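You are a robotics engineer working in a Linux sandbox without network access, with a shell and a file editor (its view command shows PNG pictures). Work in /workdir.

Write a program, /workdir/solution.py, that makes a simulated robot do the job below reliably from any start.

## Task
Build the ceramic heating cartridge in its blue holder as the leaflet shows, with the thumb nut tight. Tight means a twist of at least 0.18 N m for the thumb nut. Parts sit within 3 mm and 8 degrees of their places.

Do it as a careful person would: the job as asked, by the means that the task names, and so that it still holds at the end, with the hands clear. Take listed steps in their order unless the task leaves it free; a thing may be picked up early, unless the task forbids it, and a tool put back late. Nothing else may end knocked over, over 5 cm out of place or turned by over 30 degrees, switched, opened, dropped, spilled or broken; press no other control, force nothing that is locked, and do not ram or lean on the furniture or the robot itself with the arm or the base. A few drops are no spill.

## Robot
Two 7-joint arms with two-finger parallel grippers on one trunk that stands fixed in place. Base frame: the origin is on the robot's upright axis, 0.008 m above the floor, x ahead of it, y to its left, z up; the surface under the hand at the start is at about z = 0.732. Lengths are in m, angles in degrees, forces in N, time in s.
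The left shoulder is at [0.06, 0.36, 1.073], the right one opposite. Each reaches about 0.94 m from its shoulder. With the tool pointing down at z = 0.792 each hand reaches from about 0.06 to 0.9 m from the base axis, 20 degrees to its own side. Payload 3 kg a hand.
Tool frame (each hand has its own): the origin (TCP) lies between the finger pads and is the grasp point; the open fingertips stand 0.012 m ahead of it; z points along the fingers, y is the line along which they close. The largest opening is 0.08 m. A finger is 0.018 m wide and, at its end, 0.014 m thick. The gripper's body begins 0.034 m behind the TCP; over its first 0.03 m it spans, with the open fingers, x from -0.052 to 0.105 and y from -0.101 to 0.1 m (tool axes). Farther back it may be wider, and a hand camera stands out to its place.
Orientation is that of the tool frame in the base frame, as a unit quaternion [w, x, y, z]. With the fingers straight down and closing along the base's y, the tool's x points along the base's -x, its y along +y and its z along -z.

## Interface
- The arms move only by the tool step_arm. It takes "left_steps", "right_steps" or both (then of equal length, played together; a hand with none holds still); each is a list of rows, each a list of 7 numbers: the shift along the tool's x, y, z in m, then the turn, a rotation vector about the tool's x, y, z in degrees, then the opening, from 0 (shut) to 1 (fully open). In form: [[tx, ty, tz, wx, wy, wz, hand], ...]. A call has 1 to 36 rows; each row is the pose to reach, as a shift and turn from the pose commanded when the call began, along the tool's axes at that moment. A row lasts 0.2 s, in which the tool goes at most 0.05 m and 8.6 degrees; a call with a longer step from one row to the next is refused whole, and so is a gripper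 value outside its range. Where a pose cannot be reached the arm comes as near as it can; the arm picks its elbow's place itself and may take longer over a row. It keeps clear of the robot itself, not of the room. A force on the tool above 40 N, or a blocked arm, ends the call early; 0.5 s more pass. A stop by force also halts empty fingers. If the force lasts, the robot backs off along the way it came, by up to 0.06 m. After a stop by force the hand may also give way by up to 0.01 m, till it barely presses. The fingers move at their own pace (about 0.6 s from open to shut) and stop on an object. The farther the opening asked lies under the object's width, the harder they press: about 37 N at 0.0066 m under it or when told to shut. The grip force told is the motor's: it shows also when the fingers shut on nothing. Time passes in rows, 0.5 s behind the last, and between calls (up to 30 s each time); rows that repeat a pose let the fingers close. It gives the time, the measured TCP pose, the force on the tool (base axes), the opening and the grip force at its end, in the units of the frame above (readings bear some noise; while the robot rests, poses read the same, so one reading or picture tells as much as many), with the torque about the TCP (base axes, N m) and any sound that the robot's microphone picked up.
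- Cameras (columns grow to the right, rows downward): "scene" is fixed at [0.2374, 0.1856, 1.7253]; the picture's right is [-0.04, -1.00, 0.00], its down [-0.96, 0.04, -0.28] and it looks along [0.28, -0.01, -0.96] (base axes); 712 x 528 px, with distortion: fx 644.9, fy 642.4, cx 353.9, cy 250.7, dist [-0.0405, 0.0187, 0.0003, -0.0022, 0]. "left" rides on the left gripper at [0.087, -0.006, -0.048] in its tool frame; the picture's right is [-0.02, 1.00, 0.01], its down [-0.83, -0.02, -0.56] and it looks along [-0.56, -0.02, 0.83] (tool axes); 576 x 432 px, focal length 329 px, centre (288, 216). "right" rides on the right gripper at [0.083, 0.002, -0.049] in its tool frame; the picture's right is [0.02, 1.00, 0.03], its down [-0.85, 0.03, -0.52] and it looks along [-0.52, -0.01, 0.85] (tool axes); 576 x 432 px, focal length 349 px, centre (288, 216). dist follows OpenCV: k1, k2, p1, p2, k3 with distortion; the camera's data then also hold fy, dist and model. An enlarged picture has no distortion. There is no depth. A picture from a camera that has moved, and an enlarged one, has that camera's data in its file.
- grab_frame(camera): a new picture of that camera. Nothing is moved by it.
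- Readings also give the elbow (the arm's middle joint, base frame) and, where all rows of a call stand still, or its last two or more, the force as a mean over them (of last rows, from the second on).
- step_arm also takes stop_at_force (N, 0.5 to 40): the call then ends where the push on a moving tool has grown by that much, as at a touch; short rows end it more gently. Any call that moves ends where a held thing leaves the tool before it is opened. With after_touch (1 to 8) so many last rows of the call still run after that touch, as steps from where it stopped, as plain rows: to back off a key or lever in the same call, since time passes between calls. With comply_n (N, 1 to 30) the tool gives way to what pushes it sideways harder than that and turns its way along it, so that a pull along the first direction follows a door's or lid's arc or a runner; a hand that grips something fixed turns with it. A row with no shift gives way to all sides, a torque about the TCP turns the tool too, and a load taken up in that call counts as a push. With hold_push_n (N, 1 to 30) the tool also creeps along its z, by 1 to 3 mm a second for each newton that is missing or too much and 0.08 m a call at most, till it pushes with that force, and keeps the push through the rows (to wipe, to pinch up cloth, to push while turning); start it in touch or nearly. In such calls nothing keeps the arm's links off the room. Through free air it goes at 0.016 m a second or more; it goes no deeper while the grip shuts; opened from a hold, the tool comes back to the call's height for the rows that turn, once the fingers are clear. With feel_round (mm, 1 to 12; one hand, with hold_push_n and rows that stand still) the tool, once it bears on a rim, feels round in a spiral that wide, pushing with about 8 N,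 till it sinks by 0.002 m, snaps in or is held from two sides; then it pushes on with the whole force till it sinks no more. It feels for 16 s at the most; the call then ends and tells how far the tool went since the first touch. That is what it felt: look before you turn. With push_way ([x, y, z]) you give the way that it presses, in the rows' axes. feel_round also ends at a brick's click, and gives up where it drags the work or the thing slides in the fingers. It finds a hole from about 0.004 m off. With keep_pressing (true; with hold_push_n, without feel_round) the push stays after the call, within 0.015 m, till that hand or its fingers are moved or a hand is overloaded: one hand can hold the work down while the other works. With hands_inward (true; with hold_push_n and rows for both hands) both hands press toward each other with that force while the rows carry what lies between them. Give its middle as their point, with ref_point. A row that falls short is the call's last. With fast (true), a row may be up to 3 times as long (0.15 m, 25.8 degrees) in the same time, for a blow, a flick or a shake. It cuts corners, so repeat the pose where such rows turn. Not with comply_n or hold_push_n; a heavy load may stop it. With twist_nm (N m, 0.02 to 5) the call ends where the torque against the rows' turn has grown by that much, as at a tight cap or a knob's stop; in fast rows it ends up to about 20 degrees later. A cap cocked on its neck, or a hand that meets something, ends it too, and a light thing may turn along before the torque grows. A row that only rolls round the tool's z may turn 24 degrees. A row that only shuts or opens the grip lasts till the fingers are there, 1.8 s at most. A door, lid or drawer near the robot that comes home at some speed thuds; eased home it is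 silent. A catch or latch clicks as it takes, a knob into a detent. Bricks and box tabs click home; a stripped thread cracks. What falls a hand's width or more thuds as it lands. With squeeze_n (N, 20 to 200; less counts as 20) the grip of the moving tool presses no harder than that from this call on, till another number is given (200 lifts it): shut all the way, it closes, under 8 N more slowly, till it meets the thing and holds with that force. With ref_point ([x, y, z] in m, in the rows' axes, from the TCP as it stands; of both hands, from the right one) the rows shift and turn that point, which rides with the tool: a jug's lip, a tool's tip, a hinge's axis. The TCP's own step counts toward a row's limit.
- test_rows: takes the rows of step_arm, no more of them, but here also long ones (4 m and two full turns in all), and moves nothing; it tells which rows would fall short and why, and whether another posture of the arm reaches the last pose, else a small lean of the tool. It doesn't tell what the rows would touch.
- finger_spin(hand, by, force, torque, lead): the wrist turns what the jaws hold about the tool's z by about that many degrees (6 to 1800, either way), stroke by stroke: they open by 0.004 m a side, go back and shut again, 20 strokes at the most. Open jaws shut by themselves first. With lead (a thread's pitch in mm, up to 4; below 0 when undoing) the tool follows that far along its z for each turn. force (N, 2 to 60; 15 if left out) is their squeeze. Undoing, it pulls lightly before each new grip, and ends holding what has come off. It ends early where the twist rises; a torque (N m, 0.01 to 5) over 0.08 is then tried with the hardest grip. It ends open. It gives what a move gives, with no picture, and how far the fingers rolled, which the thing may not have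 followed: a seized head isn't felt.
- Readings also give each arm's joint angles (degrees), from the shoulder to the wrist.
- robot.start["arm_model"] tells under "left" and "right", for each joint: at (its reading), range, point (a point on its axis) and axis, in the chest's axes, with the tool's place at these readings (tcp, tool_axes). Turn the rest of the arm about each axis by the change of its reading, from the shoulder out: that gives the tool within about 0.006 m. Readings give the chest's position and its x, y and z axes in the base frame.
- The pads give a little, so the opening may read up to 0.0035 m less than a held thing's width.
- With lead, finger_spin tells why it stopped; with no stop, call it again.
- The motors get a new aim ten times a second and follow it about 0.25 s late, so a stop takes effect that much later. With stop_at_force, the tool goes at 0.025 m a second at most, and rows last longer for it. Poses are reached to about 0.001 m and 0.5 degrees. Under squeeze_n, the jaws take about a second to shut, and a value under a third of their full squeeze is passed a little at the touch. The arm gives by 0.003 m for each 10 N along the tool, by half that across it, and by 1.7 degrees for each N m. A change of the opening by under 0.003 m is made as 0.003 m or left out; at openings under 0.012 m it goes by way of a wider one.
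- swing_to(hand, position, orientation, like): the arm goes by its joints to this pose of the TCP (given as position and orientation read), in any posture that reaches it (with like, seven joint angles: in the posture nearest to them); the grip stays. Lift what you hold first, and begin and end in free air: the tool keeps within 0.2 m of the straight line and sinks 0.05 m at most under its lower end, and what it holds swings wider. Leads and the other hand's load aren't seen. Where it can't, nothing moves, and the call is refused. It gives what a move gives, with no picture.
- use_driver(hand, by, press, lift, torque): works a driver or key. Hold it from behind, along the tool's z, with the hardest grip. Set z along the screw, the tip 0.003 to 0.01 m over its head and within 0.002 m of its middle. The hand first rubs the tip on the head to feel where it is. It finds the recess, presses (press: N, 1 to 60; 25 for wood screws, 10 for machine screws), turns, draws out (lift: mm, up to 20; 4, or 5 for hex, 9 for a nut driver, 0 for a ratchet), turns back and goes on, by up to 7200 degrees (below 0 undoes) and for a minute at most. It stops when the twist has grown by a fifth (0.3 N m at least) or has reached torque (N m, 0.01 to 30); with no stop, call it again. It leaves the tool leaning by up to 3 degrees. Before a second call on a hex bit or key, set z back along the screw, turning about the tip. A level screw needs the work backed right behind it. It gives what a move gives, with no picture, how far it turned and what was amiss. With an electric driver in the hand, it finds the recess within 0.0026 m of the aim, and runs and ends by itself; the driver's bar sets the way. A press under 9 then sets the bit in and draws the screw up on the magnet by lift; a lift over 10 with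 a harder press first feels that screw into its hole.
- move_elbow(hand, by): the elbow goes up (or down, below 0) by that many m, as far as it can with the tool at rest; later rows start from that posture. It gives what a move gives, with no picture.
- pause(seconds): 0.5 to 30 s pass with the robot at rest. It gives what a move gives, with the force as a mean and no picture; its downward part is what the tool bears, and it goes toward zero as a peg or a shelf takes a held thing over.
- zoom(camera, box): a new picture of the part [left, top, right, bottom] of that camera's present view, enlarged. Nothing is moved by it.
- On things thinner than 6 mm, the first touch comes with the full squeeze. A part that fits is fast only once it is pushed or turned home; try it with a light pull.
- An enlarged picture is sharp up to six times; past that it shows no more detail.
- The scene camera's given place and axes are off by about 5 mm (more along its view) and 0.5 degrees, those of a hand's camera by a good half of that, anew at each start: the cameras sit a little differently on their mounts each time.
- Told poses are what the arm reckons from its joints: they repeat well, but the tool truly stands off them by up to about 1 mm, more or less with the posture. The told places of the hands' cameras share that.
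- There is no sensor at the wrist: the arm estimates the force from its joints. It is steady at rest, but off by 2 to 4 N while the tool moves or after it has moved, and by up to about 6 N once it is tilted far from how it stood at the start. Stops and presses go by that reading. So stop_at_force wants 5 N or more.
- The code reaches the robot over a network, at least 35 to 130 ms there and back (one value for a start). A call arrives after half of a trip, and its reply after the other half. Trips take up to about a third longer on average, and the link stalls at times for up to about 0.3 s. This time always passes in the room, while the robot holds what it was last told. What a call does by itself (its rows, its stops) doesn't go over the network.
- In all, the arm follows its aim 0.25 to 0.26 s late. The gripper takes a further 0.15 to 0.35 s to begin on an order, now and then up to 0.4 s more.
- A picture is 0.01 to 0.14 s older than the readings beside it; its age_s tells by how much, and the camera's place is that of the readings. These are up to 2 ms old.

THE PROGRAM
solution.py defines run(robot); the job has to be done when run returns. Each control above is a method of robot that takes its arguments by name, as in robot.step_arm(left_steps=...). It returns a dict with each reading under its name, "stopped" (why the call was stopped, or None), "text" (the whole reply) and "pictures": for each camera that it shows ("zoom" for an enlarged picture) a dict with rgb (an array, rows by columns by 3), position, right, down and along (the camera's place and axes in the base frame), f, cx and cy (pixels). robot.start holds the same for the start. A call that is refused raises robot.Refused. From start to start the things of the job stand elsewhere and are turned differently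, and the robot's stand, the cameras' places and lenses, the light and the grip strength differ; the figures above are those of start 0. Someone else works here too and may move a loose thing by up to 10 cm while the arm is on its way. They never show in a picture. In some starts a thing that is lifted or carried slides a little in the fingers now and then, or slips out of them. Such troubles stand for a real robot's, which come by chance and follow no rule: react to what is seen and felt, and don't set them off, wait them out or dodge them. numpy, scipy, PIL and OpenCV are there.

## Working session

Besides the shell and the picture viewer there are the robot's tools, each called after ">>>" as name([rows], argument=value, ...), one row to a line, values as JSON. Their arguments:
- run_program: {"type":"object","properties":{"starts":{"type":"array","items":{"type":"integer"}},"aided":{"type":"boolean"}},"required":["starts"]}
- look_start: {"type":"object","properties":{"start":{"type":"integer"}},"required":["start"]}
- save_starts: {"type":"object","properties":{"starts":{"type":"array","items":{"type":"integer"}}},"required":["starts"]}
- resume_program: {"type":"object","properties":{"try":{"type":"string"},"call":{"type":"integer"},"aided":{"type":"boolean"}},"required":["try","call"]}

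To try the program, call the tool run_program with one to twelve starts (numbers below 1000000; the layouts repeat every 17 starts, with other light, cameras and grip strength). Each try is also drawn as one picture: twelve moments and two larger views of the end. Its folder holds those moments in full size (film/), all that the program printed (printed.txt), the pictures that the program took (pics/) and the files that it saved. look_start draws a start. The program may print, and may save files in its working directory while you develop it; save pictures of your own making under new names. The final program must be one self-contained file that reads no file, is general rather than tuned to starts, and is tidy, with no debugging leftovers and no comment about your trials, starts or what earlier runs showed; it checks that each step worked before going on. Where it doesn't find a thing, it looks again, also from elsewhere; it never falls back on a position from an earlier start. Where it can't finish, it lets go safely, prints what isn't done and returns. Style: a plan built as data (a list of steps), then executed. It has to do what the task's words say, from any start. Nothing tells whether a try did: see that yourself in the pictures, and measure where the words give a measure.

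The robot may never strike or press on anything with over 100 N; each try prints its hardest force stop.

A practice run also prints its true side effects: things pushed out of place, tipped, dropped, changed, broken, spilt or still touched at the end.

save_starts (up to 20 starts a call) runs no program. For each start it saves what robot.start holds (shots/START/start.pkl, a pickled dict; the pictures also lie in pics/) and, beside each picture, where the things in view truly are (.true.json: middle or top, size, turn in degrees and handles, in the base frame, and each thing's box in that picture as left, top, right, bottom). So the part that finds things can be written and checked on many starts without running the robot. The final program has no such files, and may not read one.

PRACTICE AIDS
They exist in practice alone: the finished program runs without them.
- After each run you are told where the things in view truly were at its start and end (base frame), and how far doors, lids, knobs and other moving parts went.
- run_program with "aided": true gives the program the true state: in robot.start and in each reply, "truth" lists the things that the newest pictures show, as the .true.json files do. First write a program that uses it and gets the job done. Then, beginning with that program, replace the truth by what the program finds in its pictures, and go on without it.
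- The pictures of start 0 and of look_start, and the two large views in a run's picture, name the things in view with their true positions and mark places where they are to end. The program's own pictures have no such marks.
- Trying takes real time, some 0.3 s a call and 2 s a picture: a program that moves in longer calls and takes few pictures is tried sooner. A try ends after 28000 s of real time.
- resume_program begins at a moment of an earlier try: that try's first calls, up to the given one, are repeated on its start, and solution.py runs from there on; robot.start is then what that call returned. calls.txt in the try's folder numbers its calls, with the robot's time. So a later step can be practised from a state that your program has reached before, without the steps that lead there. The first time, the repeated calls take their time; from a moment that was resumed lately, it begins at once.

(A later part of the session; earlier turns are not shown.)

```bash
        corners = np.vstack(self.route(self.joints[None], self.aim.stance[None], goal[None],
                                       height or self.bench.travel_height))
        pace, poses = 25 if self.load else 35, []
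        for start, end in zip(corners, corners[1:]):
            rows = max(np.linalg.norm((end - start)[:3]) / pace, np.linalg.norm((end - start)[3:]) / 7)
            poses += [Pose.of(stance) for stance in np.linspace(start, end, int(rows + 1.999))[1:]]
        stopped = self.play(poses)
        if stopped:
            raise Setback(f"the {self.side} arm was stopped on its way: {stopped}")

    def rise(self):
        """Goes straight up to where the hand clears everything on the bench."""
        stance = self.aim.stance
        self.glide(self.route(self.joints[None], stance[None], self.home[None], self.bench.travel_height)[1][0], -1)

    def relax(self):
        """Turns the elbow back up, the hand staying put, when it has crept round to one side."""
        for _ in range(5):
            twist = np.clip(self.joints[2], -20, 20)
            joints, reached = self.linkage.follow(self.joints[None] + [twist, 0, -twist, 0, 0, 0, 0],
                                                  self.pose.p[None], self.pose.R[None])
            obstacles = np.vstack([self.bench.obstacles(), self.partner.bulk()])
            if abs(twist) < 15 or not reached[0] or self.room_for_links(joints, obstacles)[0] < 0:
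                return
            self.call("swing_to", hand=self.side, position=self.readings[f"{self.side}_position"],
                      orientation=self.readings[f"{self.side}_orientation"], like=joints[0].tolist())

    def vantage(self, point, height, yaw, lean=0.0, off_centre=(0, 0)):
        """The stance at a height from which the camera has a point in view."""
        camera = Pose(R=tool_axes(yaw, lean)) @ self.mount
        sight = camera.R @ [*off_centre, 1]
        return np.array([*(point - camera.p - sight * (point[2] - camera.p[2] - height) / sight[2]), yaw, lean])

    def in_turning_order(self, stances):
        """The stances in one sweep of the wrist, from the end that is nearer."""
        stances, count = np.array(stances), len(stances)
        now = np.tile(self.pose.stance, (count, 1))
        turn = self.route(np.tile(self.joints, (count, 1)), now, stances, 0)[-1][:, 3] - now[:, 3]
        return stances[np.argsort(turn if turn.min() + turn.max() > 0 else -turn)]

    def reachable(self, stances):
        stances = np.array(stances)
        return stances[self.rehearse([(stances, self.width, None)]) > 12]
E
cat > src/55_survey.py <<'E'


# ---------------------------------------------------------------- getting to know the bench

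SURVEY_HEIGHT = BENCH_HEIGHT + 330
VANTAGES = ((0, 0, (0, 0)), (30, 1, (-0.25, -0.12)), (0, 0.5, (0.25, -0.2)), (15, 0.2, (-0.2, 0)), (0, 1, (0, -0.35)))


def measure(arm, shape, pose, freedom, span=6, turns=(0,)):
    """Takes an enlarged picture of a thing near a pose; returns its pose and the share that fits."""
    scale = arm.bench.scale
    view = arm.look(pose.place(UP * shape.face * scale * 0.6), shape.radius * scale + span + 5)
    if span:
        pose = search(view, shape, pose, scale, span, turns, grid=0.5 if shape.radius < 30 else 1.0)
    return fit([view], shape, pose, scale, freedom, 1.5 if span else 1.0)


def calibrate(arm, shape, pose, low, high):
    """Looks at a thing from all round, and finds the camera's seat that makes the views agree.

    Returns the thing's pose and the kit's scale.
    """
    scale = arm.bench.scale
    face = Pose(UP * shape.face * scale)
    stances = arm.reachable([arm.vantage((pose @ face).p, low + rise * (high - low), yaw, lean, off_centre)
                             for yaw, (lean, rise, off_centre) in zip(range(0, 360, 20), itertools.cycle(VANTAGES))])
    if len(stances) < 5:
        raise Setback(f"the {shape.name} can't be seen from enough sides")
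    sightings = []
    for stance in arm.in_turning_order(stances)[np.unique(np.linspace(0, len(stances) - 1, 7).round().astype(int))]:
        arm.travel(stance)
        seen, support = measure(arm, shape, pose, FREE, 6 if arm.calibrated else 16, (-3, 0, 3))
        if support > 0.35:
            sightings.append((arm.pose @ arm.told_mount, (arm.pose @ arm.mount).inverse() @ seen @ face))
    if len(sightings) < 4:
        raise Setback(f"the {shape.name} was not seen clearly")

    def faces(guess):
        error = Pose(guess[:3], rotation(guess[3:6]))
        return [camera @ error @ Pose(seen.p * guess[6], seen.R) for camera, seen in sightings]

    def disagreement(guess):
        poses = faces(guess)
        places, yaws = np.array([each.p for each in poses]), wrap(np.array([each.yaw for each in poses]) - pose.yaw)
        return np.r_[((places - places.mean(axis=0)) / [0.25, 0.25, 0.4]).ravel(), (yaws - yaws.mean()) / 0.2,
                     np.degrees([each.R[:2, 2] for each in poses]).ravel() / 0.4, guess[:3] / 3, guess[3:6] / 0.3]

    best = least_squares(disagreement, [0, 0, 0, 0, 0, 0, 1.0], loss="soft_l1", x_scale="jac").x
    places = np.array([each.p for each in faces(best)])
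    if np.median(np.linalg.norm(places - places.mean(axis=0), axis=1)) > 1.5:
        raise Setback(f"the views of the {shape.name} don't agree")
    arm.mount_error, arm.calibrated = Pose(best[:3], rotation(best[3:6])), True
    turn = np.median([wrap(each.yaw - pose.yaw) for each in faces(best)])
    return Pose(np.median(places, axis=0) - face.p * best[6], pose.turned(UP * turn).R), scale * best[6]


def scan(arm, view, near=None):
    """Takes a close look at what a view shows that isn't known yet, and anew at all near one place."""
    bench, eye = arm.bench, view.pose.p
    spots = spot_things(view, bench)
    in_view = [thing for thing in bench.loose if view.shows(circle(thing.pose.p + UP * 14, 24, 8)[:, :3]).all()]
    doubtful = [thing for thing in in_view if len(thing.votes) < 2 or all(apart(spot, thing.pose.p) > 30 for spot in spots)
                or near is not None and apart(thing.pose.p, near) < 130]
    sure = [thing for thing in bench.loose if thing not in doubtful]
    for place in [thing.pose.p for thing in doubtful] + spots:
        rods = [thing.pose for thing in sure if thing.shape is HEAD] + ([bench.head] if bench.head else [])
        hidden = any(np.linalg.norm(np.cross(bench.bulk(HEAD, rod)[:, :3] - eye, unit(place + UP * 14 - eye)), axis=1).min() < 18
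                     for rod in rods)
        if hidden or any(apart(place, thing.pose.p) < thing.shape.radius + 12 for thing in sure):
            continue
        found = recognise(arm.look(place + UP * 12, 50), place, bench.scale)
        if found:
            sure.append(bench.note(*found))
        elif all(apart(spot, place) > 36 for spot in spots):
            bench.loose = [thing for thing in bench.loose if apart(thing.pose.p, place) > 1]
    return sure


def panorama(arm, centre, yaws):
    """Views all round from above a place on the bench."""
    stances = arm.reachable([[*(centre + heading(yaw) * 80)[:2], SURVEY_HEIGHT, yaw, 0] for yaw in yaws])
    for stance in arm.in_turning_order(stances) if len(stances) else ():
        arm.travel(stance)
        yield arm.look()


def look_for(arm, wanted, first=None):
    """Looks the bench over, from one station after another, till the wanted parts are known."""
    bench = arm.bench
    stations = [bench.holder.p + bench.left * aside + bench.front * forth
                for aside, forth in ((0, 0), (-220, 60), (140, 40), (-60, 150), (-120, -60))]
    if first is not None:
        for stance in arm.reachable([arm.vantage(first, bench.travel_height, arm.pose.yaw + turn, 15)
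                                     for turn in (0, 60, -60, 120, -120)])[:2]:
            arm.travel(stance)
            scan(arm, arm.look(), first)
            if not missing(bench, wanted):
                return
    for number, station in enumerate(stations):
        for view in panorama(arm, station, bearing(bench.left) + np.arange(0, 360, 60) + 20 * number):
            scan(arm, view)
            if not missing(bench, wanted):
                return


def missing(bench, wanted):
    return [shape for shape in KINDS if len(bench.all_of(shape)) < wanted.count(shape)]
E
cat > src/60_grasp.py <<'E'


# ---------------------------------------------------------------- choosing a grasp

HOVER = 45.0


@dataclass
class Transfer:
    """How a thing is taken, and how far it is turned on the way to its goal."""
    thing: Thing
    grasp: np.ndarray
    turn: float


def approach_opening(shape, scale):
    return 34.0 if shape is HEAD else 2 * shape.radius * scale + 14


def guided_depth(grip, scale):
    """How far a held part can be led down the rod before the rod or a pin would meet the hand."""
    depths = np.arange(0.0, ROD_TOP)
    ends = np.array([[0, 0, ROD_TOP], [-PIN_OFFSET, 0, PIN_TOP], [PIN_OFFSET, 0, PIN_TOP]]) - UP * ROD_TOP
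    gaps = box_gaps(hand_boxes(0)[4:], grip.place(ends * scale + depths[:, None, None] * UP))
    free = np.all(gaps > np.array([ROD_RADIUS, PIN_RADIUS, PIN_RADIUS]) + 2.5, axis=1)
    return depths[np.argmin(np.append(free, False)) - 1]


def grasps(thing, scale):
    """All the stances in which the fingers could take a thing."""
    shape = thing.shape
    if shape is HEAD:
        yaws = thing.pose.yaw + np.array([side + turn for side in (90, 270) for turn in range(-45, 46, 15)])
        return [np.array([*thing.pose.place(UP * (ROD_TOP * scale - 12)), yaw, 0]) for yaw in yaws]
    stances = []
    for lean, yaw in itertools.product((45, 20, 0, -20) if shape.pin_holes else (0,), range(0, 360, 15)):
        fingertip = 12 * np.cos(np.radians(lean)) + 9 * abs(np.sin(np.radians(lean)))
        height = max(shape.height * scale - (4 if shape.pin_holes else 1), fingertip + 1.8)
        stances.append(np.array([*(thing.pose.p + UP * height + heading(yaw) * 3 * (lean > 30)), yaw, lean]))
    return stances


def plan_transfer(arm, things, goal, keyed, most_fall=None):
    """The best way to bring one of the things to a goal pose, or None.

    A keyed thing has to arrive turned like the goal, give or take half a turn. With most_fall the
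    goal is the rod's tip, and the thing is led down till it has no more than that left to slide.
    """
    bench, options = arm.bench, []
    for thing in things:
        stances = np.array(grasps(thing, bench.scale))
        rooms = arm.room_for_hand(stances, approach_opening(thing.shape, bench.scale), bench.obstacles(but=thing.pose.p))
        for stance, room in zip(stances, rooms):
            grip = Pose.of(stance).inverse() @ thing.pose
            depth = 0 if most_fall is None else min(guided_depth(grip, bench.scale), bench.bare_rod)
            fall = 0 if most_fall is None else bench.bare_rod - depth
            if room < arm.MARGIN or fall > (most_fall or 0):
                continue
            cost = (max(fall - 40, 0) + 2 * max(18 - room, 0) + abs(stance[4]) / 2
                    + abs(wrap(stance[3] - arm.pose.yaw)) / 10 + apart(stance, arm.pose.p) / 10)
            for turn in wrap(goal.yaw - thing.pose.yaw + np.array([0, 180])) if keyed else (0, -60, 60, -120, 120, 180):
                end = Pose(goal.p - UP * depth, thing.pose.turned(UP * turn).R) @ grip.inverse()
                options.append((cost + abs(turn) / 30, Transfer(thing, stance, turn), end.stance))
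    options.sort(key=lambda option: option[0])
    while options:
        thing = options[0][1].thing
        batch = [option for option in options if option[1].thing is thing][:32]
        options = [option for option in options if all(option is not each for each in batch)]
        starts, ends = np.array([[transfer.grasp, end] for _, transfer, end in batch]).swapaxes(0, 1)
        opening = approach_opening(thing.shape, bench.scale)
        rooms = arm.rehearse([(starts + RISE * HOVER, opening, None), (starts, opening, thing.pose.p),
                              (starts + RISE * HOVER, opening, thing.pose.p),
                              (sighting_stance(ends, bench) if most_fall else ends + RISE * HOVER, opening, thing.pose.p),
                              (ends, opening, goal.p)])
        costs = np.array([option[0] for option in batch]) + np.maximum(15 - rooms, 0)
        if rooms.max() >= arm.MARGIN:
            return batch[np.argmin(np.where(rooms >= arm.MARGIN, costs, np.inf))][1]
    return None


def sighting_stance(stance, bench):
    """The stance over the rod from which the camera sees the tip past the held part."""
    aside = np.insert(heading(stance[..., 3]), [3, 3], 0, axis=-1) * np.clip(stance[..., 4:] * 1.2, 0, 55)
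    return stance + aside + RISE * (bench.travel_height - 6 - stance[..., 2:3])


def free_places(bench, shoulder):
    """Places round the holder to put a thing down, the roomiest and handiest first."""
    places = np.vstack([circle(bench.holder.p, radius, 18)[:, :3] for radius in (140, 180, 220)])
    obstacles = bench.obstacles()
    room = np.minimum((apart(places[:, None], obstacles) - obstacles[:, 3]).min(axis=1), bench.from_edges(places) - 20)
    merit = np.minimum(room, 90) - abs(apart(places, shoulder) - 540) / 4
    return [places[index] for index in np.argsort(-merit) if room[index] > 40]
E
cat > src/70_job.py <<'E'


# ---------------------------------------------------------------- the job

class Job:
    """The steps of the job and their checks. The left arm builds; the right one fetches."""

    def __init__(self, robot, parts):
        self.bench, readings = Bench(), dict(robot.start)
        self.arm, self.helper = (Worker(robot, side, readings, self.bench) for side in ("left", "right"))
        self.arm.partner, self.helper.partner = self.helper, self.arm
        self.parts, self.nut_tight = parts, False

    @property
    def still_loose(self):
        return self.parts[(self.bench.head is not None) + len(self.bench.stack):]

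    # -- getting ready

    def find_holder(self):
        arm, bench = self.arm, self.bench
        self.helper.glide(self.helper.home, SURVEY_HEIGHT)
        arm.set_opening(arm.FULL_OPENING)
        for x, aside in ((500, -140), (500, -20), (520, -280), (420, -140), (600, -140), (500, -420)):
            arm.glide(np.array([x, arm.linkage.shoulder[1] + aside, SURVEY_HEIGHT, 0, 12]), SURVEY_HEIGHT)
            score, pose, scale = find_holder(arm.look())
            if score > 0.52:
                bench.holder, bench.scale = pose, scale
                return
        raise Setback("the blue holder is not in sight")

    def survey(self):
        arm, bench = self.arm, self.bench
        views = list(panorama(arm, bench.holder.p, bearing(bench.left) + np.arange(0, 360, 60)))
        views += panorama(arm, bench.holder.p - bench.left * 200, bearing(bench.left) - np.array([130, 190]))
        self.map_bench(views)
        before = arm.mount_error
        bench.holder, scale = calibrate(arm, HOLDER, bench.holder, SURVEY_HEIGHT - 40, SURVEY_HEIGHT + 20)
        bench.set_level(bench.holder.p[2], scale)
        for view in views:
            view.pose = view.pose @ before.inverse() @ arm.mount_error
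        self.map_bench(views)

    def map_bench(self, views):
        bench = self.bench
        bench.left_edge = find_bench_edge(views, bench.holder.p, bench.left) or 300.0
        bench.front_edge = find_bench_edge(views, bench.holder.p, bench.front) or bench.UNSEEN_EDGE
        bench.fixtures = find_fixtures(views, bench)

    def find_parts(self):
        look_for(self.arm, self.still_loose)

    def sharpen_sight(self):
        """Calibrates the camera once more, from close by, on the ceramic piece that stands most free."""
        arm, bench = self.arm, self.bench
        tall = bench.obstacles()[bench.obstacles()[:, 2] > bench.height + 60]
        look_for(arm, self.still_loose) if missing(bench, self.still_loose) else None

        def room(thing):
            return min(apart(tall, thing.pose.p).min(), bench.from_wall(thing.pose.p) - 100,
                       820 - apart(thing.pose.p, arm.linkage.shoulder)) - 40 * thing.shape.grooves

        thing = max((thing for thing in bench.loose if thing.shape in CERAMICS), key=room)
        try:
            thing.pose, scale = calibrate(arm, thing.shape, thing.pose, bench.height + 85, bench.height + 150)
        except Setback:
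            look_for(arm, self.still_loose, thing.pose.p)
            raise
        bench.set_level(thing.pose.p[2], scale)

    # -- handling

    def take(self, shape, goal, keyed, most_fall=None):
        """Picks up a part of this kind so that it can be brought to a goal; returns its pose there."""
        arm, bench = self.arm, self.bench
        for _ in range(6):
            if not bench.all_of(shape):
                look_for(arm, self.still_loose)
            if not bench.all_of(shape):
                raise Setback(f"no {shape.name} is in sight")
            plan = functools.partial(plan_transfer, arm, goal=goal, keyed=keyed, most_fall=most_fall)
            transfer = plan(bench.all_of(shape))
            if transfer is None:
                self.bring_nearer(bench.all_of(shape))
            elif transfer := self.pick_up(arm, transfer, plan):
                return Pose(goal.p, transfer.thing.pose.turned(UP * transfer.turn).R)
        raise Setback(f"the {shape.name} could not be picked up")

    def pick_up(self, arm, transfer, plan):
        """Hovers over a thing, looks again, takes it and lifts it. Returns the transfer as made, or None."""
        bench, thing = self.bench, transfer.thing
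        shape = thing.shape
        arm.opening = approach_opening(shape, bench.scale)
        for _ in range(3):
            arm.travel(transfer.grasp + RISE * HOVER)
            expected = thing.pose
            if not self.confirm(arm, thing) or thing.shape is not shape:
                if missing(bench, self.still_loose):
                    look_for(arm, self.still_loose, expected.p)
                return None
            grasp = transfer.grasp + np.append(thing.pose.p - expected.p, [0, 0])
            room = arm.room_for_hand(grasp[None], arm.opening, bench.obstacles(but=thing.pose.p))[0]
            turned = abs(wrap(thing.pose.yaw - expected.yaw, 180)) if shape in (HEAD, *CERAMICS) else 0
            if apart(thing.pose.p, expected.p) < 6 and turned < 6 and room > 1.5:
                break
            transfer = plan([thing])
            if transfer is None:
                return None
        else:
            return None
        if arm.move(Pose.of(grasp + RISE * 24), 12) or arm.move(Pose.of(grasp), 5, stop_at_force=8):
            if arm.pose.p[2] > grasp[2] + 2:
                raise Setback(f"the fingers met something beside the {shape.name}")
        arm.set_opening(0)
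        arm.load, arm.grip = thing, arm.pose.inverse() @ thing.pose
        bench.loose.remove(thing)
        self.check_grip(arm, ON_TABLE)
        thing.pose = arm.held
        arm.move(arm.aim.shifted(UP * HOVER), 12)
        self.check_load(arm)
        return transfer

    def confirm(self, arm, thing):
        """Looks at a thing from close by, and at what stands round it."""
        bench = self.bench
        if thing not in scan(arm, arm.look(), thing.pose.p) and thing not in bench.loose:
            return False
        if thing.shape is HEAD:
            block = measure(arm, HEAD_BLOCK, thing.pose, ON_TABLE, 10, range(-45, 45, 5))[0]
            views = head_views(arm, block)
            pose, support = max((fit(views, HEAD, block.turned(UP * turn), bench.scale, ON_TABLE) for turn in (0, 90)),
                                key=lambda result: result[1])
        else:
            pose, support = measure(arm, thing.shape, thing.pose, ON_TABLE, 3)
        if support < 0.35:
            bench.loose.remove(thing)
            return False
        thing.pose = pose.at_height(bench.height)
        return True

    def check_load(self, arm):
        shape = arm.load.shape
        if arm.width < (1.2 * ROD_RADIUS if shape is HEAD else 1.5 * shape.radius):
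            arm.load = None
            raise Setback(f"the {shape.name} is not in the fingers")

    def check_grip(self, arm, freedom):
        """Sees how the thing lies in the fingers."""
        self.check_load(arm)
        shape = arm.load.shape
        if shape is HEAD:
            pose, support = fit(head_views(arm, arm.held), HEAD, arm.held, self.bench.scale, freedom, 2.0)
        else:
            pose, support = measure(arm, shape, arm.held, freedom, 5)
        if support < 0.3:
            raise Setback(f"the {shape.name} does not lie in the fingers as it should")
        arm.grip = arm.pose.inverse() @ pose

    def put_down(self, arm, pose):
        """Stands the held thing on the bench."""
        thing, stance = arm.load, (pose @ arm.grip.inverse()).stance
        arm.travel(stance + RISE * HOVER)
        self.check_load(arm)
        arm.move(Pose.of(stance + RISE * 12), 12)
        arm.move(Pose.of(stance - RISE * 1.5), 2, stop_at_force=6)
        thing.pose = pose
        self.bench.loose.append(thing)
        self.let_go(arm)
        arm.move(arm.aim.shifted(UP * HOVER), 12)

    def let_go(self, arm):
        arm.set_opening(approach_opening(arm.load.shape, self.bench.scale))
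        arm.load = None

    def bring_nearer(self, things):
        """Moves one of the things to where the left hand can take it as it needs to."""
        places = free_places(self.bench, self.arm.linkage.shoulder)
        for arm in (self.arm, self.helper):
            if arm is self.helper:
                self.arm.travel(self.arm.home)
                places = [place for place in places if apart(place, arm.linkage.shoulder) < 720]
            for place in places[:4]:
                plan = functools.partial(plan_transfer, arm, goal=Pose(place), keyed=False)
                transfer = plan(things)
                if transfer is None:
                    continue
                if not arm.calibrated:
                    thing = transfer.thing
                    calibrate(arm, thing.shape, thing.pose, self.bench.height + 100, self.bench.height + 160)
                    transfer = plan([thing])
                if transfer := transfer and self.pick_up(arm, transfer, plan):
                    self.put_down(arm, Pose(place, transfer.thing.pose.turned(UP * transfer.turn).R))
                self.helper.travel(self.helper.home)
                return
        raise Setback(f"neither hand can get at the {things[0].shape.name}")

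    def bring(self, pose, pace, **options):
        """Moves the held thing straight to a pose."""
        return self.arm.move(pose @ self.arm.grip.inverse(), pace, **options)

    # -- building

    def seat_head(self):
        arm, bench = self.arm, self.bench
        seat = self.take(HEAD, bench.holder.shifted(UP * POCKET_FLOOR * bench.scale), keyed=True)
        arm.travel((seat.shifted(UP * (HOVER - POCKET_FLOOR)) @ arm.grip.inverse()).stance, height=arm.pose.p[2])
        for height in (24, 17):
            self.check_grip(arm, FREE)
            holder, support = measure(arm, HOLDER, bench.holder, ON_TABLE, 0)
            seat = aligned((holder if support > 0.25 else bench.holder).at_height(seat.p[2]), arm.held)
            self.bring(seat.shifted(UP * height), 5)
        self.bring(seat.shifted(UP * 14), 3)
        self.bring(seat.shifted(UP * -3), 2, stop_at_force=6)
        if arm.held.p[2] > seat.p[2] + 4:
            raise Setback("the terminal head caught on the pocket's rim")
        self.let_go(arm)
        bench.head = seat
        arm.rise()

    def thread(self, shape):
        """Leads a part down the rod, as far as the hand can follow it, and lets it go."""
        arm, bench = self.arm, self.bench
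        self.take_to_rod(shape)
        self.let_go(arm)
        bench.stack.append(shape)
        arm.move(arm.aim.at_height(bench.travel_height), 12)
        arm.relax()

    def take_to_rod(self, shape):
        arm, bench = self.arm, self.bench
        tip = self.take(shape, bench.head.shifted(UP * ROD_TOP * bench.scale), shape.pin_holes, most_fall=95)
        arm.travel(sighting_stance((tip @ arm.grip.inverse()).stance, bench), touching=tip.p)
        for _ in range(4):
            self.check_grip(arm, FREE if shape.pin_holes else ON_TABLE)
            self.sight_rod()
            tip = bench.head.shifted(UP * ROD_TOP * bench.scale)
            tip = aligned(tip, arm.held) if shape.pin_holes else Pose(tip.p, rotation(UP * arm.held.yaw))
            for height in (12, 6, 2):
                self.bring(tip.shifted(UP * height), 10)
            depth = min(guided_depth(arm.grip, bench.scale), bench.bare_rod + 1)
            self.bring(tip.shifted(UP * -6), 2, stop_at_force=6) or self.bring(tip.shifted(UP * -depth), 3, stop_at_force=6)
            reached = tip.p[2] - arm.held.p[2]
            if shape is NUT or reached > min(depth - 4, (ROD_TOP - PIN_TOP) * bench.scale + 7):
                return
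            arm.move(arm.aim.at_height(bench.travel_height - 6), 5)
            arm.move(Pose.of(sighting_stance((tip @ arm.grip.inverse()).stance, bench)), 12)
        raise Setback(f"the {shape.name} would not go down the rod")

    def sight_rod(self):
        arm, bench = self.arm, self.bench
        shape = replace(ROD_TIP, foot=max(ROD_TIP.foot, bench.stack_top / bench.scale + 1))
        view = arm.look(bench.head.place(np.outer([ROD_TIP.foot + 5, ROD_TOP], UP) * bench.scale), 16)
        pose, support = fit([view], shape, search(view, shape, bench.head, bench.scale, 3, grid=0.25), bench.scale, UPRIGHT)
        if support > 0.3:
            bench.head = pose.at_height(bench.head.p[2])

    def top_part_sits(self):
        """Whether the part last put on is seen where it belongs."""
        arm, bench = self.arm, self.bench
        if not bench.stack:
            pose, support = fit(head_views(arm, bench.head), HEAD, bench.head, bench.scale, FREE, 2.0)
            return support > 0.3 and np.linalg.norm(pose.p - bench.head.p) < 3.5 and pose.tilt < 2
        shape = bench.stack[-1]
        place = bench.head.shifted(UP * (bench.stack_top - shape.height * bench.scale))
        pose, support = measure(arm, shape, place, LEVEL, 0)
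        return support > 0.3 and np.linalg.norm(pose.p - place.p) < 3

    def screw_on_nut(self):
        arm, bench = self.arm, self.bench
        self.take_to_rod(NUT)
        arm.load = None
        bench.stack.append(NUT)
        for _ in range(10):
            reply = arm.call("finger_spin", hand=arm.side, by=1440, lead=THREAD_PITCH, torque=NUT_TORQUE)
            if reply["stopped"]:
                break
        arm.set_opening(approach_opening(NUT, bench.scale))
        arm.move(arm.aim.at_height(bench.travel_height), 12)

    def stand_clear(self):
        for arm in (self.helper, self.arm):
            arm.travel(arm.home)

    def recover(self):
        """Frees the hands after a setback."""
        for arm in (self.helper, self.arm):
            if not arm.load and arm.width < 30:
                arm.set_opening(34)
            arm.rise()
            if arm.load:
                place = free_places(self.bench, arm.linkage.shoulder)[0]
                self.put_down(arm, Pose(place, rotation(UP * arm.held.yaw)))
            if arm is self.helper:
                arm.travel(arm.home)


def head_views(arm, pose):
    scale = arm.bench.scale
    return [arm.look(pose.place(UP * 20), 50), arm.look(pose.place(np.outer([135, 195], UP) * scale), 18)]


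def aligned(goal, pose):
    """The goal, or the goal turned by half a turn, whichever is nearer to a pose."""
    return goal if abs(wrap(goal.yaw - pose.yaw)) < 90 else goal.turned(UP * 180)
E
cat > src/80_plan.py <<'E'


# ---------------------------------------------------------------- the plan

@dataclass(frozen=True)
class Step:
    title: str
    action: Callable
    arguments: tuple = ()
    check: Callable = None


STACK = (SPACER, SPACER, SEGMENT, SEGMENT, SEGMENT, SEGMENT, END_PIECE, WASHER)
PLAN = [
    Step("find the holder", Job.find_holder),
    Step("survey the bench", Job.survey),
    Step("find the parts", Job.find_parts),
    Step("seat the terminal head in the holder", Job.seat_head, check=Job.top_part_sits),
    Step("calibrate the camera from close by", Job.sharpen_sight),
    *(Step(f"thread on a {shape.name}", Job.thread, (shape,), Job.top_part_sits) for shape in STACK),
    Step("screw the thumb nut tight", Job.screw_on_nut, check=Job.top_part_sits),
    Step("take the hands away", Job.stand_clear),
]
ATTEMPTS = 3


def carry_out(job, step):
    for _ in range(ATTEMPTS):
        try:
            step.action(job, *step.arguments)
            if step.check is None or step.check(job):
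                return True
            print("check failed")
            return True
        except Setback as setback:
            print(f"{step.title}: {setback}")
            job.recover()
    return False


def run(robot):
    job = Job(robot, [HEAD, *STACK, NUT])
    for number, step in enumerate(PLAN):
        if not carry_out(job, step):
            print("Not done:", "; ".join(step.title for step in PLAN[number:]))
            return
        print("Done:", step.title)
E
python3 - <<'E'
s=open('/workdir/src/00_head.py').read()
s=s.replace("import itertools\nfrom dataclasses import dataclass\n","import functools\nimport itertools\nfrom dataclasses import dataclass, replace\nfrom typing import Callable\n").replace("from scipy.spatial.transform","from scipy.spatial.distance import cdist\nfrom scipy.spatial.transform")
open('/workdir/src/00_head.py','w').write(s)
s=open('/workdir/src/20_shapes.py').read()
s=s.replace("THREAD_PITCH = 1.0\n","THREAD_PITCH, NUT_TORQUE = 1.0, 0.25\n").replace("KINDS = (","CERAMICS = (SPACER, SEGMENT, END_PIECE)\nKINDS = (")
open('/workdir/src/20_shapes.py','w').write(s)
s=open('/workdir/src/30_vision.py').read()
s=s.replace("LEVEL = (","UPRIGHT = (20, 20, 0.5, 0.05, 0.05, 0.5)\nLEVEL = (")
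open('/workdir/src/30_vision.py','w').write(s)
E
cat > dev/dbg.py <<'E'


# ======== development harness (not part of the solution)
import pickle as _pk, time as _time, traceback as _tb, sys as _sys
from PIL import Image as _Im
np.set_printoptions(precision=2,suppress=True,linewidth=200)
Pose.__repr__=lambda s:f"<{s.p.round(2)} yaw {s.yaw:.1f} z {s.R[:2,2].round(3)}>"
_n=[0]; _log=open('log.txt','w'); _t0=_time.time()
_print=print
def dbg(*a): _print(*a,file=_log,flush=True)
def print(*a):
    if not str(a[0]).startswith('Done'): _print(*a)
    dbg('PRINT',*a,'[%.0fs]'%(_time.time()-_t0))
def overlay(view,shape,pose,scale,text=''):
    im=np.clip(view.rgb*(1.3 if view.rgb.mean()<90 else 1),0,255).astype(np.uint8)
    if shape:
        P,_=view.outline(shape,pose,scale)
        for u,s in zip(view.project(P),view.shows(P)):
            if np.abs(u).max()<5000: cv2.circle(im,tuple(np.round(u).astype(int).tolist()),1,(0,255,0) if s else (255,0,0),-1)
    cv2.putText(im,text,(4,im.shape[0]-8),0,0.6,(0,255,255),2)
    return im
_fit=fit; DBG={'fit':True}
def fit(views,shape,pose,scale,freedom,reach=1.0):
    r=_fit(views,shape,pose,scale,freedom,reach)
    if DBG['fit']:
        _n[0]+=1; f=_sys._getframe(1)
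        while f.f_code.co_name in('measure','<genexpr>','<listcomp>'): f=f.f_back
        dbg(f'  fit#{_n[0]}',f.f_code.co_name,shape.name,r[0],'sup %.2f'%r[1],'moved',r[0].p-pose.p)
        for k,v in enumerate(views):
            _Im.fromarray(overlay(v,shape,r[0],scale,f'{_n[0]} {shape.name} {r[1]:.2f}')).save(f'fit{_n[0]:03d}_{k}.jpg',quality=88)
    else: DBG['sup'].append(round(r[1],2))
    return r
_rec=recognise
def recognise(view,place,scale,*a):
    DBG['fit']=False; DBG['sup']=[]; r=_rec(view,place,scale,*a); DBG['fit']=True; _n[0]+=1
    dbg(f'  rec#{_n[0]}',place.round(),r and r[0].name,r and r[1],DBG['sup'])
    _Im.fromarray(overlay(view,*(r or (None,None)),scale,f'{_n[0]} {r and r[0].name}')).save(f'fit{_n[0]:03d}_0.jpg',quality=80)
    return r
def _wrap(name,show,owner=None):
    f=getattr(owner,name) if owner else globals()[name]
    def g(*a,**k):
        t=_time.time(); r=f(*a,**k); dbg(' ',name.upper(),show(r,*a),'(%.1fs)'%(_time.time()-t)); return r
    setattr(owner,name,g) if owner else globals().__setitem__(name,g)
_wrap('calibrate',lambda r,arm,*a:(r,arm.mount_error.p,rotation_vector(arm.mount_error.R)))
_wrap('find_holder',lambda r,*a:r)
_wrap('find_bench_edge',lambda r,*a:r)
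_wrap('plan_transfer',lambda r,arm,*a:(arm.side,r and (r.thing.shape.name,r.grasp,r.turn)))
_wrap('look_for',lambda r,arm,*a:[(t.shape.name[:5],len(t.votes),t.pose.p[:2].round().tolist()) for t in arm.bench.loose])
_call=Arm.call
def _c(self,control,**a):
    r=_call(self,control,**a); s=self.side
    ex=[l for l in r['text'].split('\n') if not l.startswith(('left_','right_','time_s','chest','left joints','right joints'))]
    o={k:v for k,v in a.items() if not k.endswith('_steps') and k not in('position','orientation','like','hand')}
    dbg(f"#{self.robot.count} t={r.get('time_s')} {s[0]} {control} n={len(a.get(s+'_steps',[]))} {o or ''} p={self.pose.p} yaw {self.pose.yaw:.1f} lean {self.pose.lean:.1f} w={self.width:.1f} F={self.force} q={self.joints.round(0).astype(int)}",r['stopped'] or '',ex or '')
    return r
Arm.call=_c
class _Counted:
    def __init__(s,robot): s.r=robot; s.count=0; s.start=robot.start; s.Refused=robot.Refused
    def __getattr__(s,name):
        def g(**k):
            s.count+=1; r=getattr(s.r,name)(**k)
            if 'truth' in r and name in('zoom','grab_frame'): DBG['truth']=r['truth']
            return r
        return g
_init=Job.__init__
def _i(self,*a): _init(self,*a); DBG['job']=self
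Job.__init__=_i
_run=run
def run(robot):
    try: _run(_Counted(robot))
    except Exception: print(_tb.format_exc())
    j=DBG['job']; P=lambda p:p and (p.p,p.R); b=j.bench
    _pk.dump(dict(height=b.height,scale=b.scale,holder=P(b.holder),head=P(b.head),edges=(b.left_edge,b.front_edge),fixtures=b.fixtures,loose=[(t.shape.name,P(t.pose)) for t in b.loose],stack=[s.name for s in b.stack],readings={k:v for k,v in j.arm.readings.items() if k!='pictures'},mount=[(P(a.told_mount),P(a.mount_error)) for a in (j.arm,j.helper)]),open('state.pkl','wb'))
E
cat > dev/build.sh <<'E'
#!/bin/bash
cd /workdir; if [ "$1" = final ]; then cat src/*.py > solution.py; else cat src/*.py dev/dbg.py $@ > solution.py; fi; python3 -m py_compile solution.py && wc -l solution.py
E
chmod +x dev/build.sh; dev/build.sh; df -h /workdir | tail -1; du -sh runs
```

```text
1586 solution.py
/dev/vda        252G  2.8G   79G   4% /
1.0G	runs
```

>>> run_program(starts=[0])

```text
start 0: the program ran to its end; ended at 906 s after 1444 calls; force stops 0; side effects: none; picture: runs/012_start0/film.png
truly, at the start (base frame, m): terminal head middle [0.581, 0.374, 0.832], turned 145.0 degrees; white spacer middle [0.455, 0.036, 0.743], turned -6.0 degrees; white spacer middle [0.549, -0.019, 0.743], turned -20.0 degrees; wound segment middle [0.642, 0.276, 0.743], turned -119.0 degrees; wound segment middle [0.456, 0.297, 0.743], turned -61.0 degrees; wound segment middle [0.594, 0.135, 0.743], turned -146.0 degrees; wound segment middle [0.675, 0.063, 0.743], turned 99.0 degrees; brown end piece middle [0.417, 0.139, 0.741], turned 7.0 degrees; thick washer middle [0.763, -0.013, 0.736], turned 139.0 degrees; thumb nut middle [0.679, 0.159, 0.741], turned 83.0 degrees
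truly, at the end (base frame, m): terminal head middle [0.539, 0.213, 0.841], turned 92.0 degrees; white spacer middle [0.539, 0.212, 0.801], turned -87.0 degrees; white spacer middle [0.539, 0.213, 0.779], turned -88.0 degrees; wound segment middle [0.54, 0.213, 0.846], turned -88.0 degrees; wound segment middle [0.54, 0.214, 0.823], turned -88.0 degrees; wound segment middle [0.539, 0.213, 0.89], turned -87.0 degrees; wound segment middle [0.54, 0.213, 0.868], turned 93.0 degrees; brown end piece middle [0.417, 0.139, 0.741], turned 7.0 degrees; thick washer middle [0.763, -0.013, 0.736], turned 139.0 degrees; thumb nut middle [0.679, 0.159, 0.741], turned 83.0 degrees; cartridge leaflet middle [0.851, 0.294, 0.868], turned -84.0 degrees; round cover middle [0.694, -0.411, 0.898], turned -88.0 degrees; small boiler middle [0.705, -0.41, 0.808], turned -88.0 degrees
thread on a brown end piece: no brown end piece is in sight
thread on a brown end piece: no brown end piece is in sight
thread on a brown end piece: no brown end piece is in sight
Not done: thread on a brown end piece; thread on a thick washer; screw the thumb nut tight; take the hands away
```

```bash
cd /workdir && wc -l src/*.py; cd runs/012_start0; grep -E "PRINT|CALIB|FIND_|LOOK_FOR|PLAN_|heard" log.txt | cut -c1-420 | head -50; grep -E "rec#.*<\[41[0-9].* 1[34][0-9]\." log.txt | head -5; grep -c rec# log.txt
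```

```text
   12 src/00_head.py
  107 src/10_geometry.py
  159 src/20_shapes.py
  170 src/30_vision.py
  108 src/32_finding.py
   70 src/35_body.py
  104 src/40_arm.py
   94 src/45_bench.py
  138 src/50_pilot.py
  107 src/55_survey.py
   93 src/60_grasp.py
  304 src/70_job.py
   47 src/80_plan.py
 1513 total
  FIND_HOLDER (0.7295072674751282, <[538.54 216.47 732.  ] yaw 92.0 z [0. 0.]>, np.float64(0.9900000000000001)) (3.5s)
PRINT Done: find the holder [7s]
  FIND_BENCH_EDGE 346.0 (0.0s)
  FIND_BENCH_EDGE 298.0 (0.0s)
  CALIBRATE ((<[538.8  213.87 729.71] yaw 92.0 z [0. 0.]>, np.float64(1.0023393714287245)), array([-0.42, -3.19,  1.53]), array([-0.2 , -0.26,  0.08])) (9.7s)
  FIND_BENCH_EDGE 350.0 (0.0s)
  FIND_BENCH_EDGE 300.0 (0.0s)
PRINT Done: survey the bench [29s]
  LOOK_FOR [('wound', 2, [457.0, 297.0]), ('white', 2, [418.0, 140.0]), ('white', 2, [548.0, -17.0]), ('thick', 2, [762.0, -13.0]), ('wound', 2, [674.0, 64.0]), ('thumb', 2, [679.0, 159.0]), ('termi', 2, [581.0, 374.0]), ('wound', 2, [642.0, 276.0]), ('white', 3, [455.0, 35.0]), ('wound', 3, [593.0, 136.0])] (186.0s)
PRINT Done: find the parts [215s]
  PLAN_TRANSFER ('left', ('terminal head', array([580.76, 374.33, 919.42, 415.21,   0.  ]), np.float64(-53.22048093093292))) (0.1s)
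PRINT Done: seat the terminal head in the holder [236s]
  LOOK_FOR [('wound', 2, [457.0, 297.0]), ('white', 2, [418.0, 140.0]), ('white', 2, [548.0, -17.0]), ('thick', 2, [762.0, -13.0]), ('wound', 2, [674.0, 64.0]), ('thumb', 2, [679.0, 159.0]), ('white', 3, [455.0, 35.0]), ('wound', 3, [593.0, 136.0]), ('wound', 3, [641.0, 276.0])] (127.6s)
  CALIBRATE ((<[548.43 -18.59 731.15] yaw 160.3 z [0. 0.]>, np.float64(1.0091004545687112)), array([-1.97, -0.96,  0.47]), array([-0.  , -0.07,  0.  ])) (13.3s)
PRINT Done: calibrate the camera from close by [377s]
  PLAN_TRANSFER ('left', ('white spacer', array([549.93, -15.99, 749.35,  60.  ,  45.  ]), np.float64(-68.28975962196012))) (0.3s)
PRINT Done: thread on a white spacer [401s]
  PLAN_TRANSFER ('left', ('white spacer', array([457.37,  32.95, 749.35, 315.  ,  45.  ]), np.float64(-82.04260330767761))) (0.2s)
PRINT Done: thread on a white spacer [430s]
  PLAN_TRANSFER ('left', ('wound segment', array([454.11, 295.83, 749.35, 210.  ,  45.  ]), np.float64(-27.089797912115444))) (0.3s)
#627 t=430.5 l step_arm n=3  p=[536.5 212.4 921. ] yaw -177.6 lean 48.5 w=51.9 F=[1.5 0.4 0.2] q=[  18    3   -2  143 -132   19  -34]  ['heard: thud']
PRINT Done: thread on a wound segment [453s]
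  PLAN_TRANSFER ('left', ('wound segment', array([640.65, 276.35, 749.35, 240.  , -20.  ]), np.float64(31.096824398983898))) (0.3s)
PRINT Done: thread on a wound segment [487s]
  PLAN_TRANSFER ('left', ('wound segment', array([674.13,  63.79, 749.35, 270.  ,   0.  ]), np.float64(-6.753404427741373))) (0.2s)
PRINT Done: thread on a wound segment [507s]
  PLAN_TRANSFER ('left', ('wound segment', array([592.6 , 135.76, 749.35, 135.  , -20.  ]), np.float64(58.49942645064425))) (0.2s)
PRINT Done: thread on a wound segment [530s]
  LOOK_FOR [('thick', 2, [762.0, -13.0]), ('thumb', 2, [679.0, 159.0]), ('white', 3, [417.0, 140.0])] (172.5s)
PRINT thread on a brown end piece: no brown end piece is in sight [703s]
  LOOK_FOR [('thick', 2, [762.0, -13.0]), ('thumb', 2, [679.0, 159.0]), ('white', 3, [417.0, 140.0])] (131.4s)
PRINT thread on a brown end piece: no brown end piece is in sight [834s]
  LOOK_FOR [('thick', 2, [762.0, -13.0]), ('thumb', 2, [679.0, 159.0]), ('white', 3, [417.0, 140.0])] (179.1s)
PRINT thread on a brown end piece: no brown end piece is in sight [1014s]
PRINT Not done: thread on a brown end piece; thread on a thick washer; screw the thumb nut tight; take the hands away [1014s]
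  rec#12 [418. 143. 730.] white spacer <[417.97 140.09 728.65] yaw 6.7 z [-0. -0.]> [0.85, 0.98, 0.23, 0.23, 0.1]
  rec#24 [418. 140. 729.] white spacer <[418.27 140.08 728.34] yaw 6.7 z [ 0. -0.]> [0.85, 0.97, 0.23, 0.19, 0.12]
  rec#417 [418. 140. 731.] brown end piece <[417.21 139.72 731.2 ] yaw 6.8 z [ 0. -0.]> [0.85, 0.99, 0.17, 0.15, 0.14]
995
```

View /workdir/runs/012_start0/film.png

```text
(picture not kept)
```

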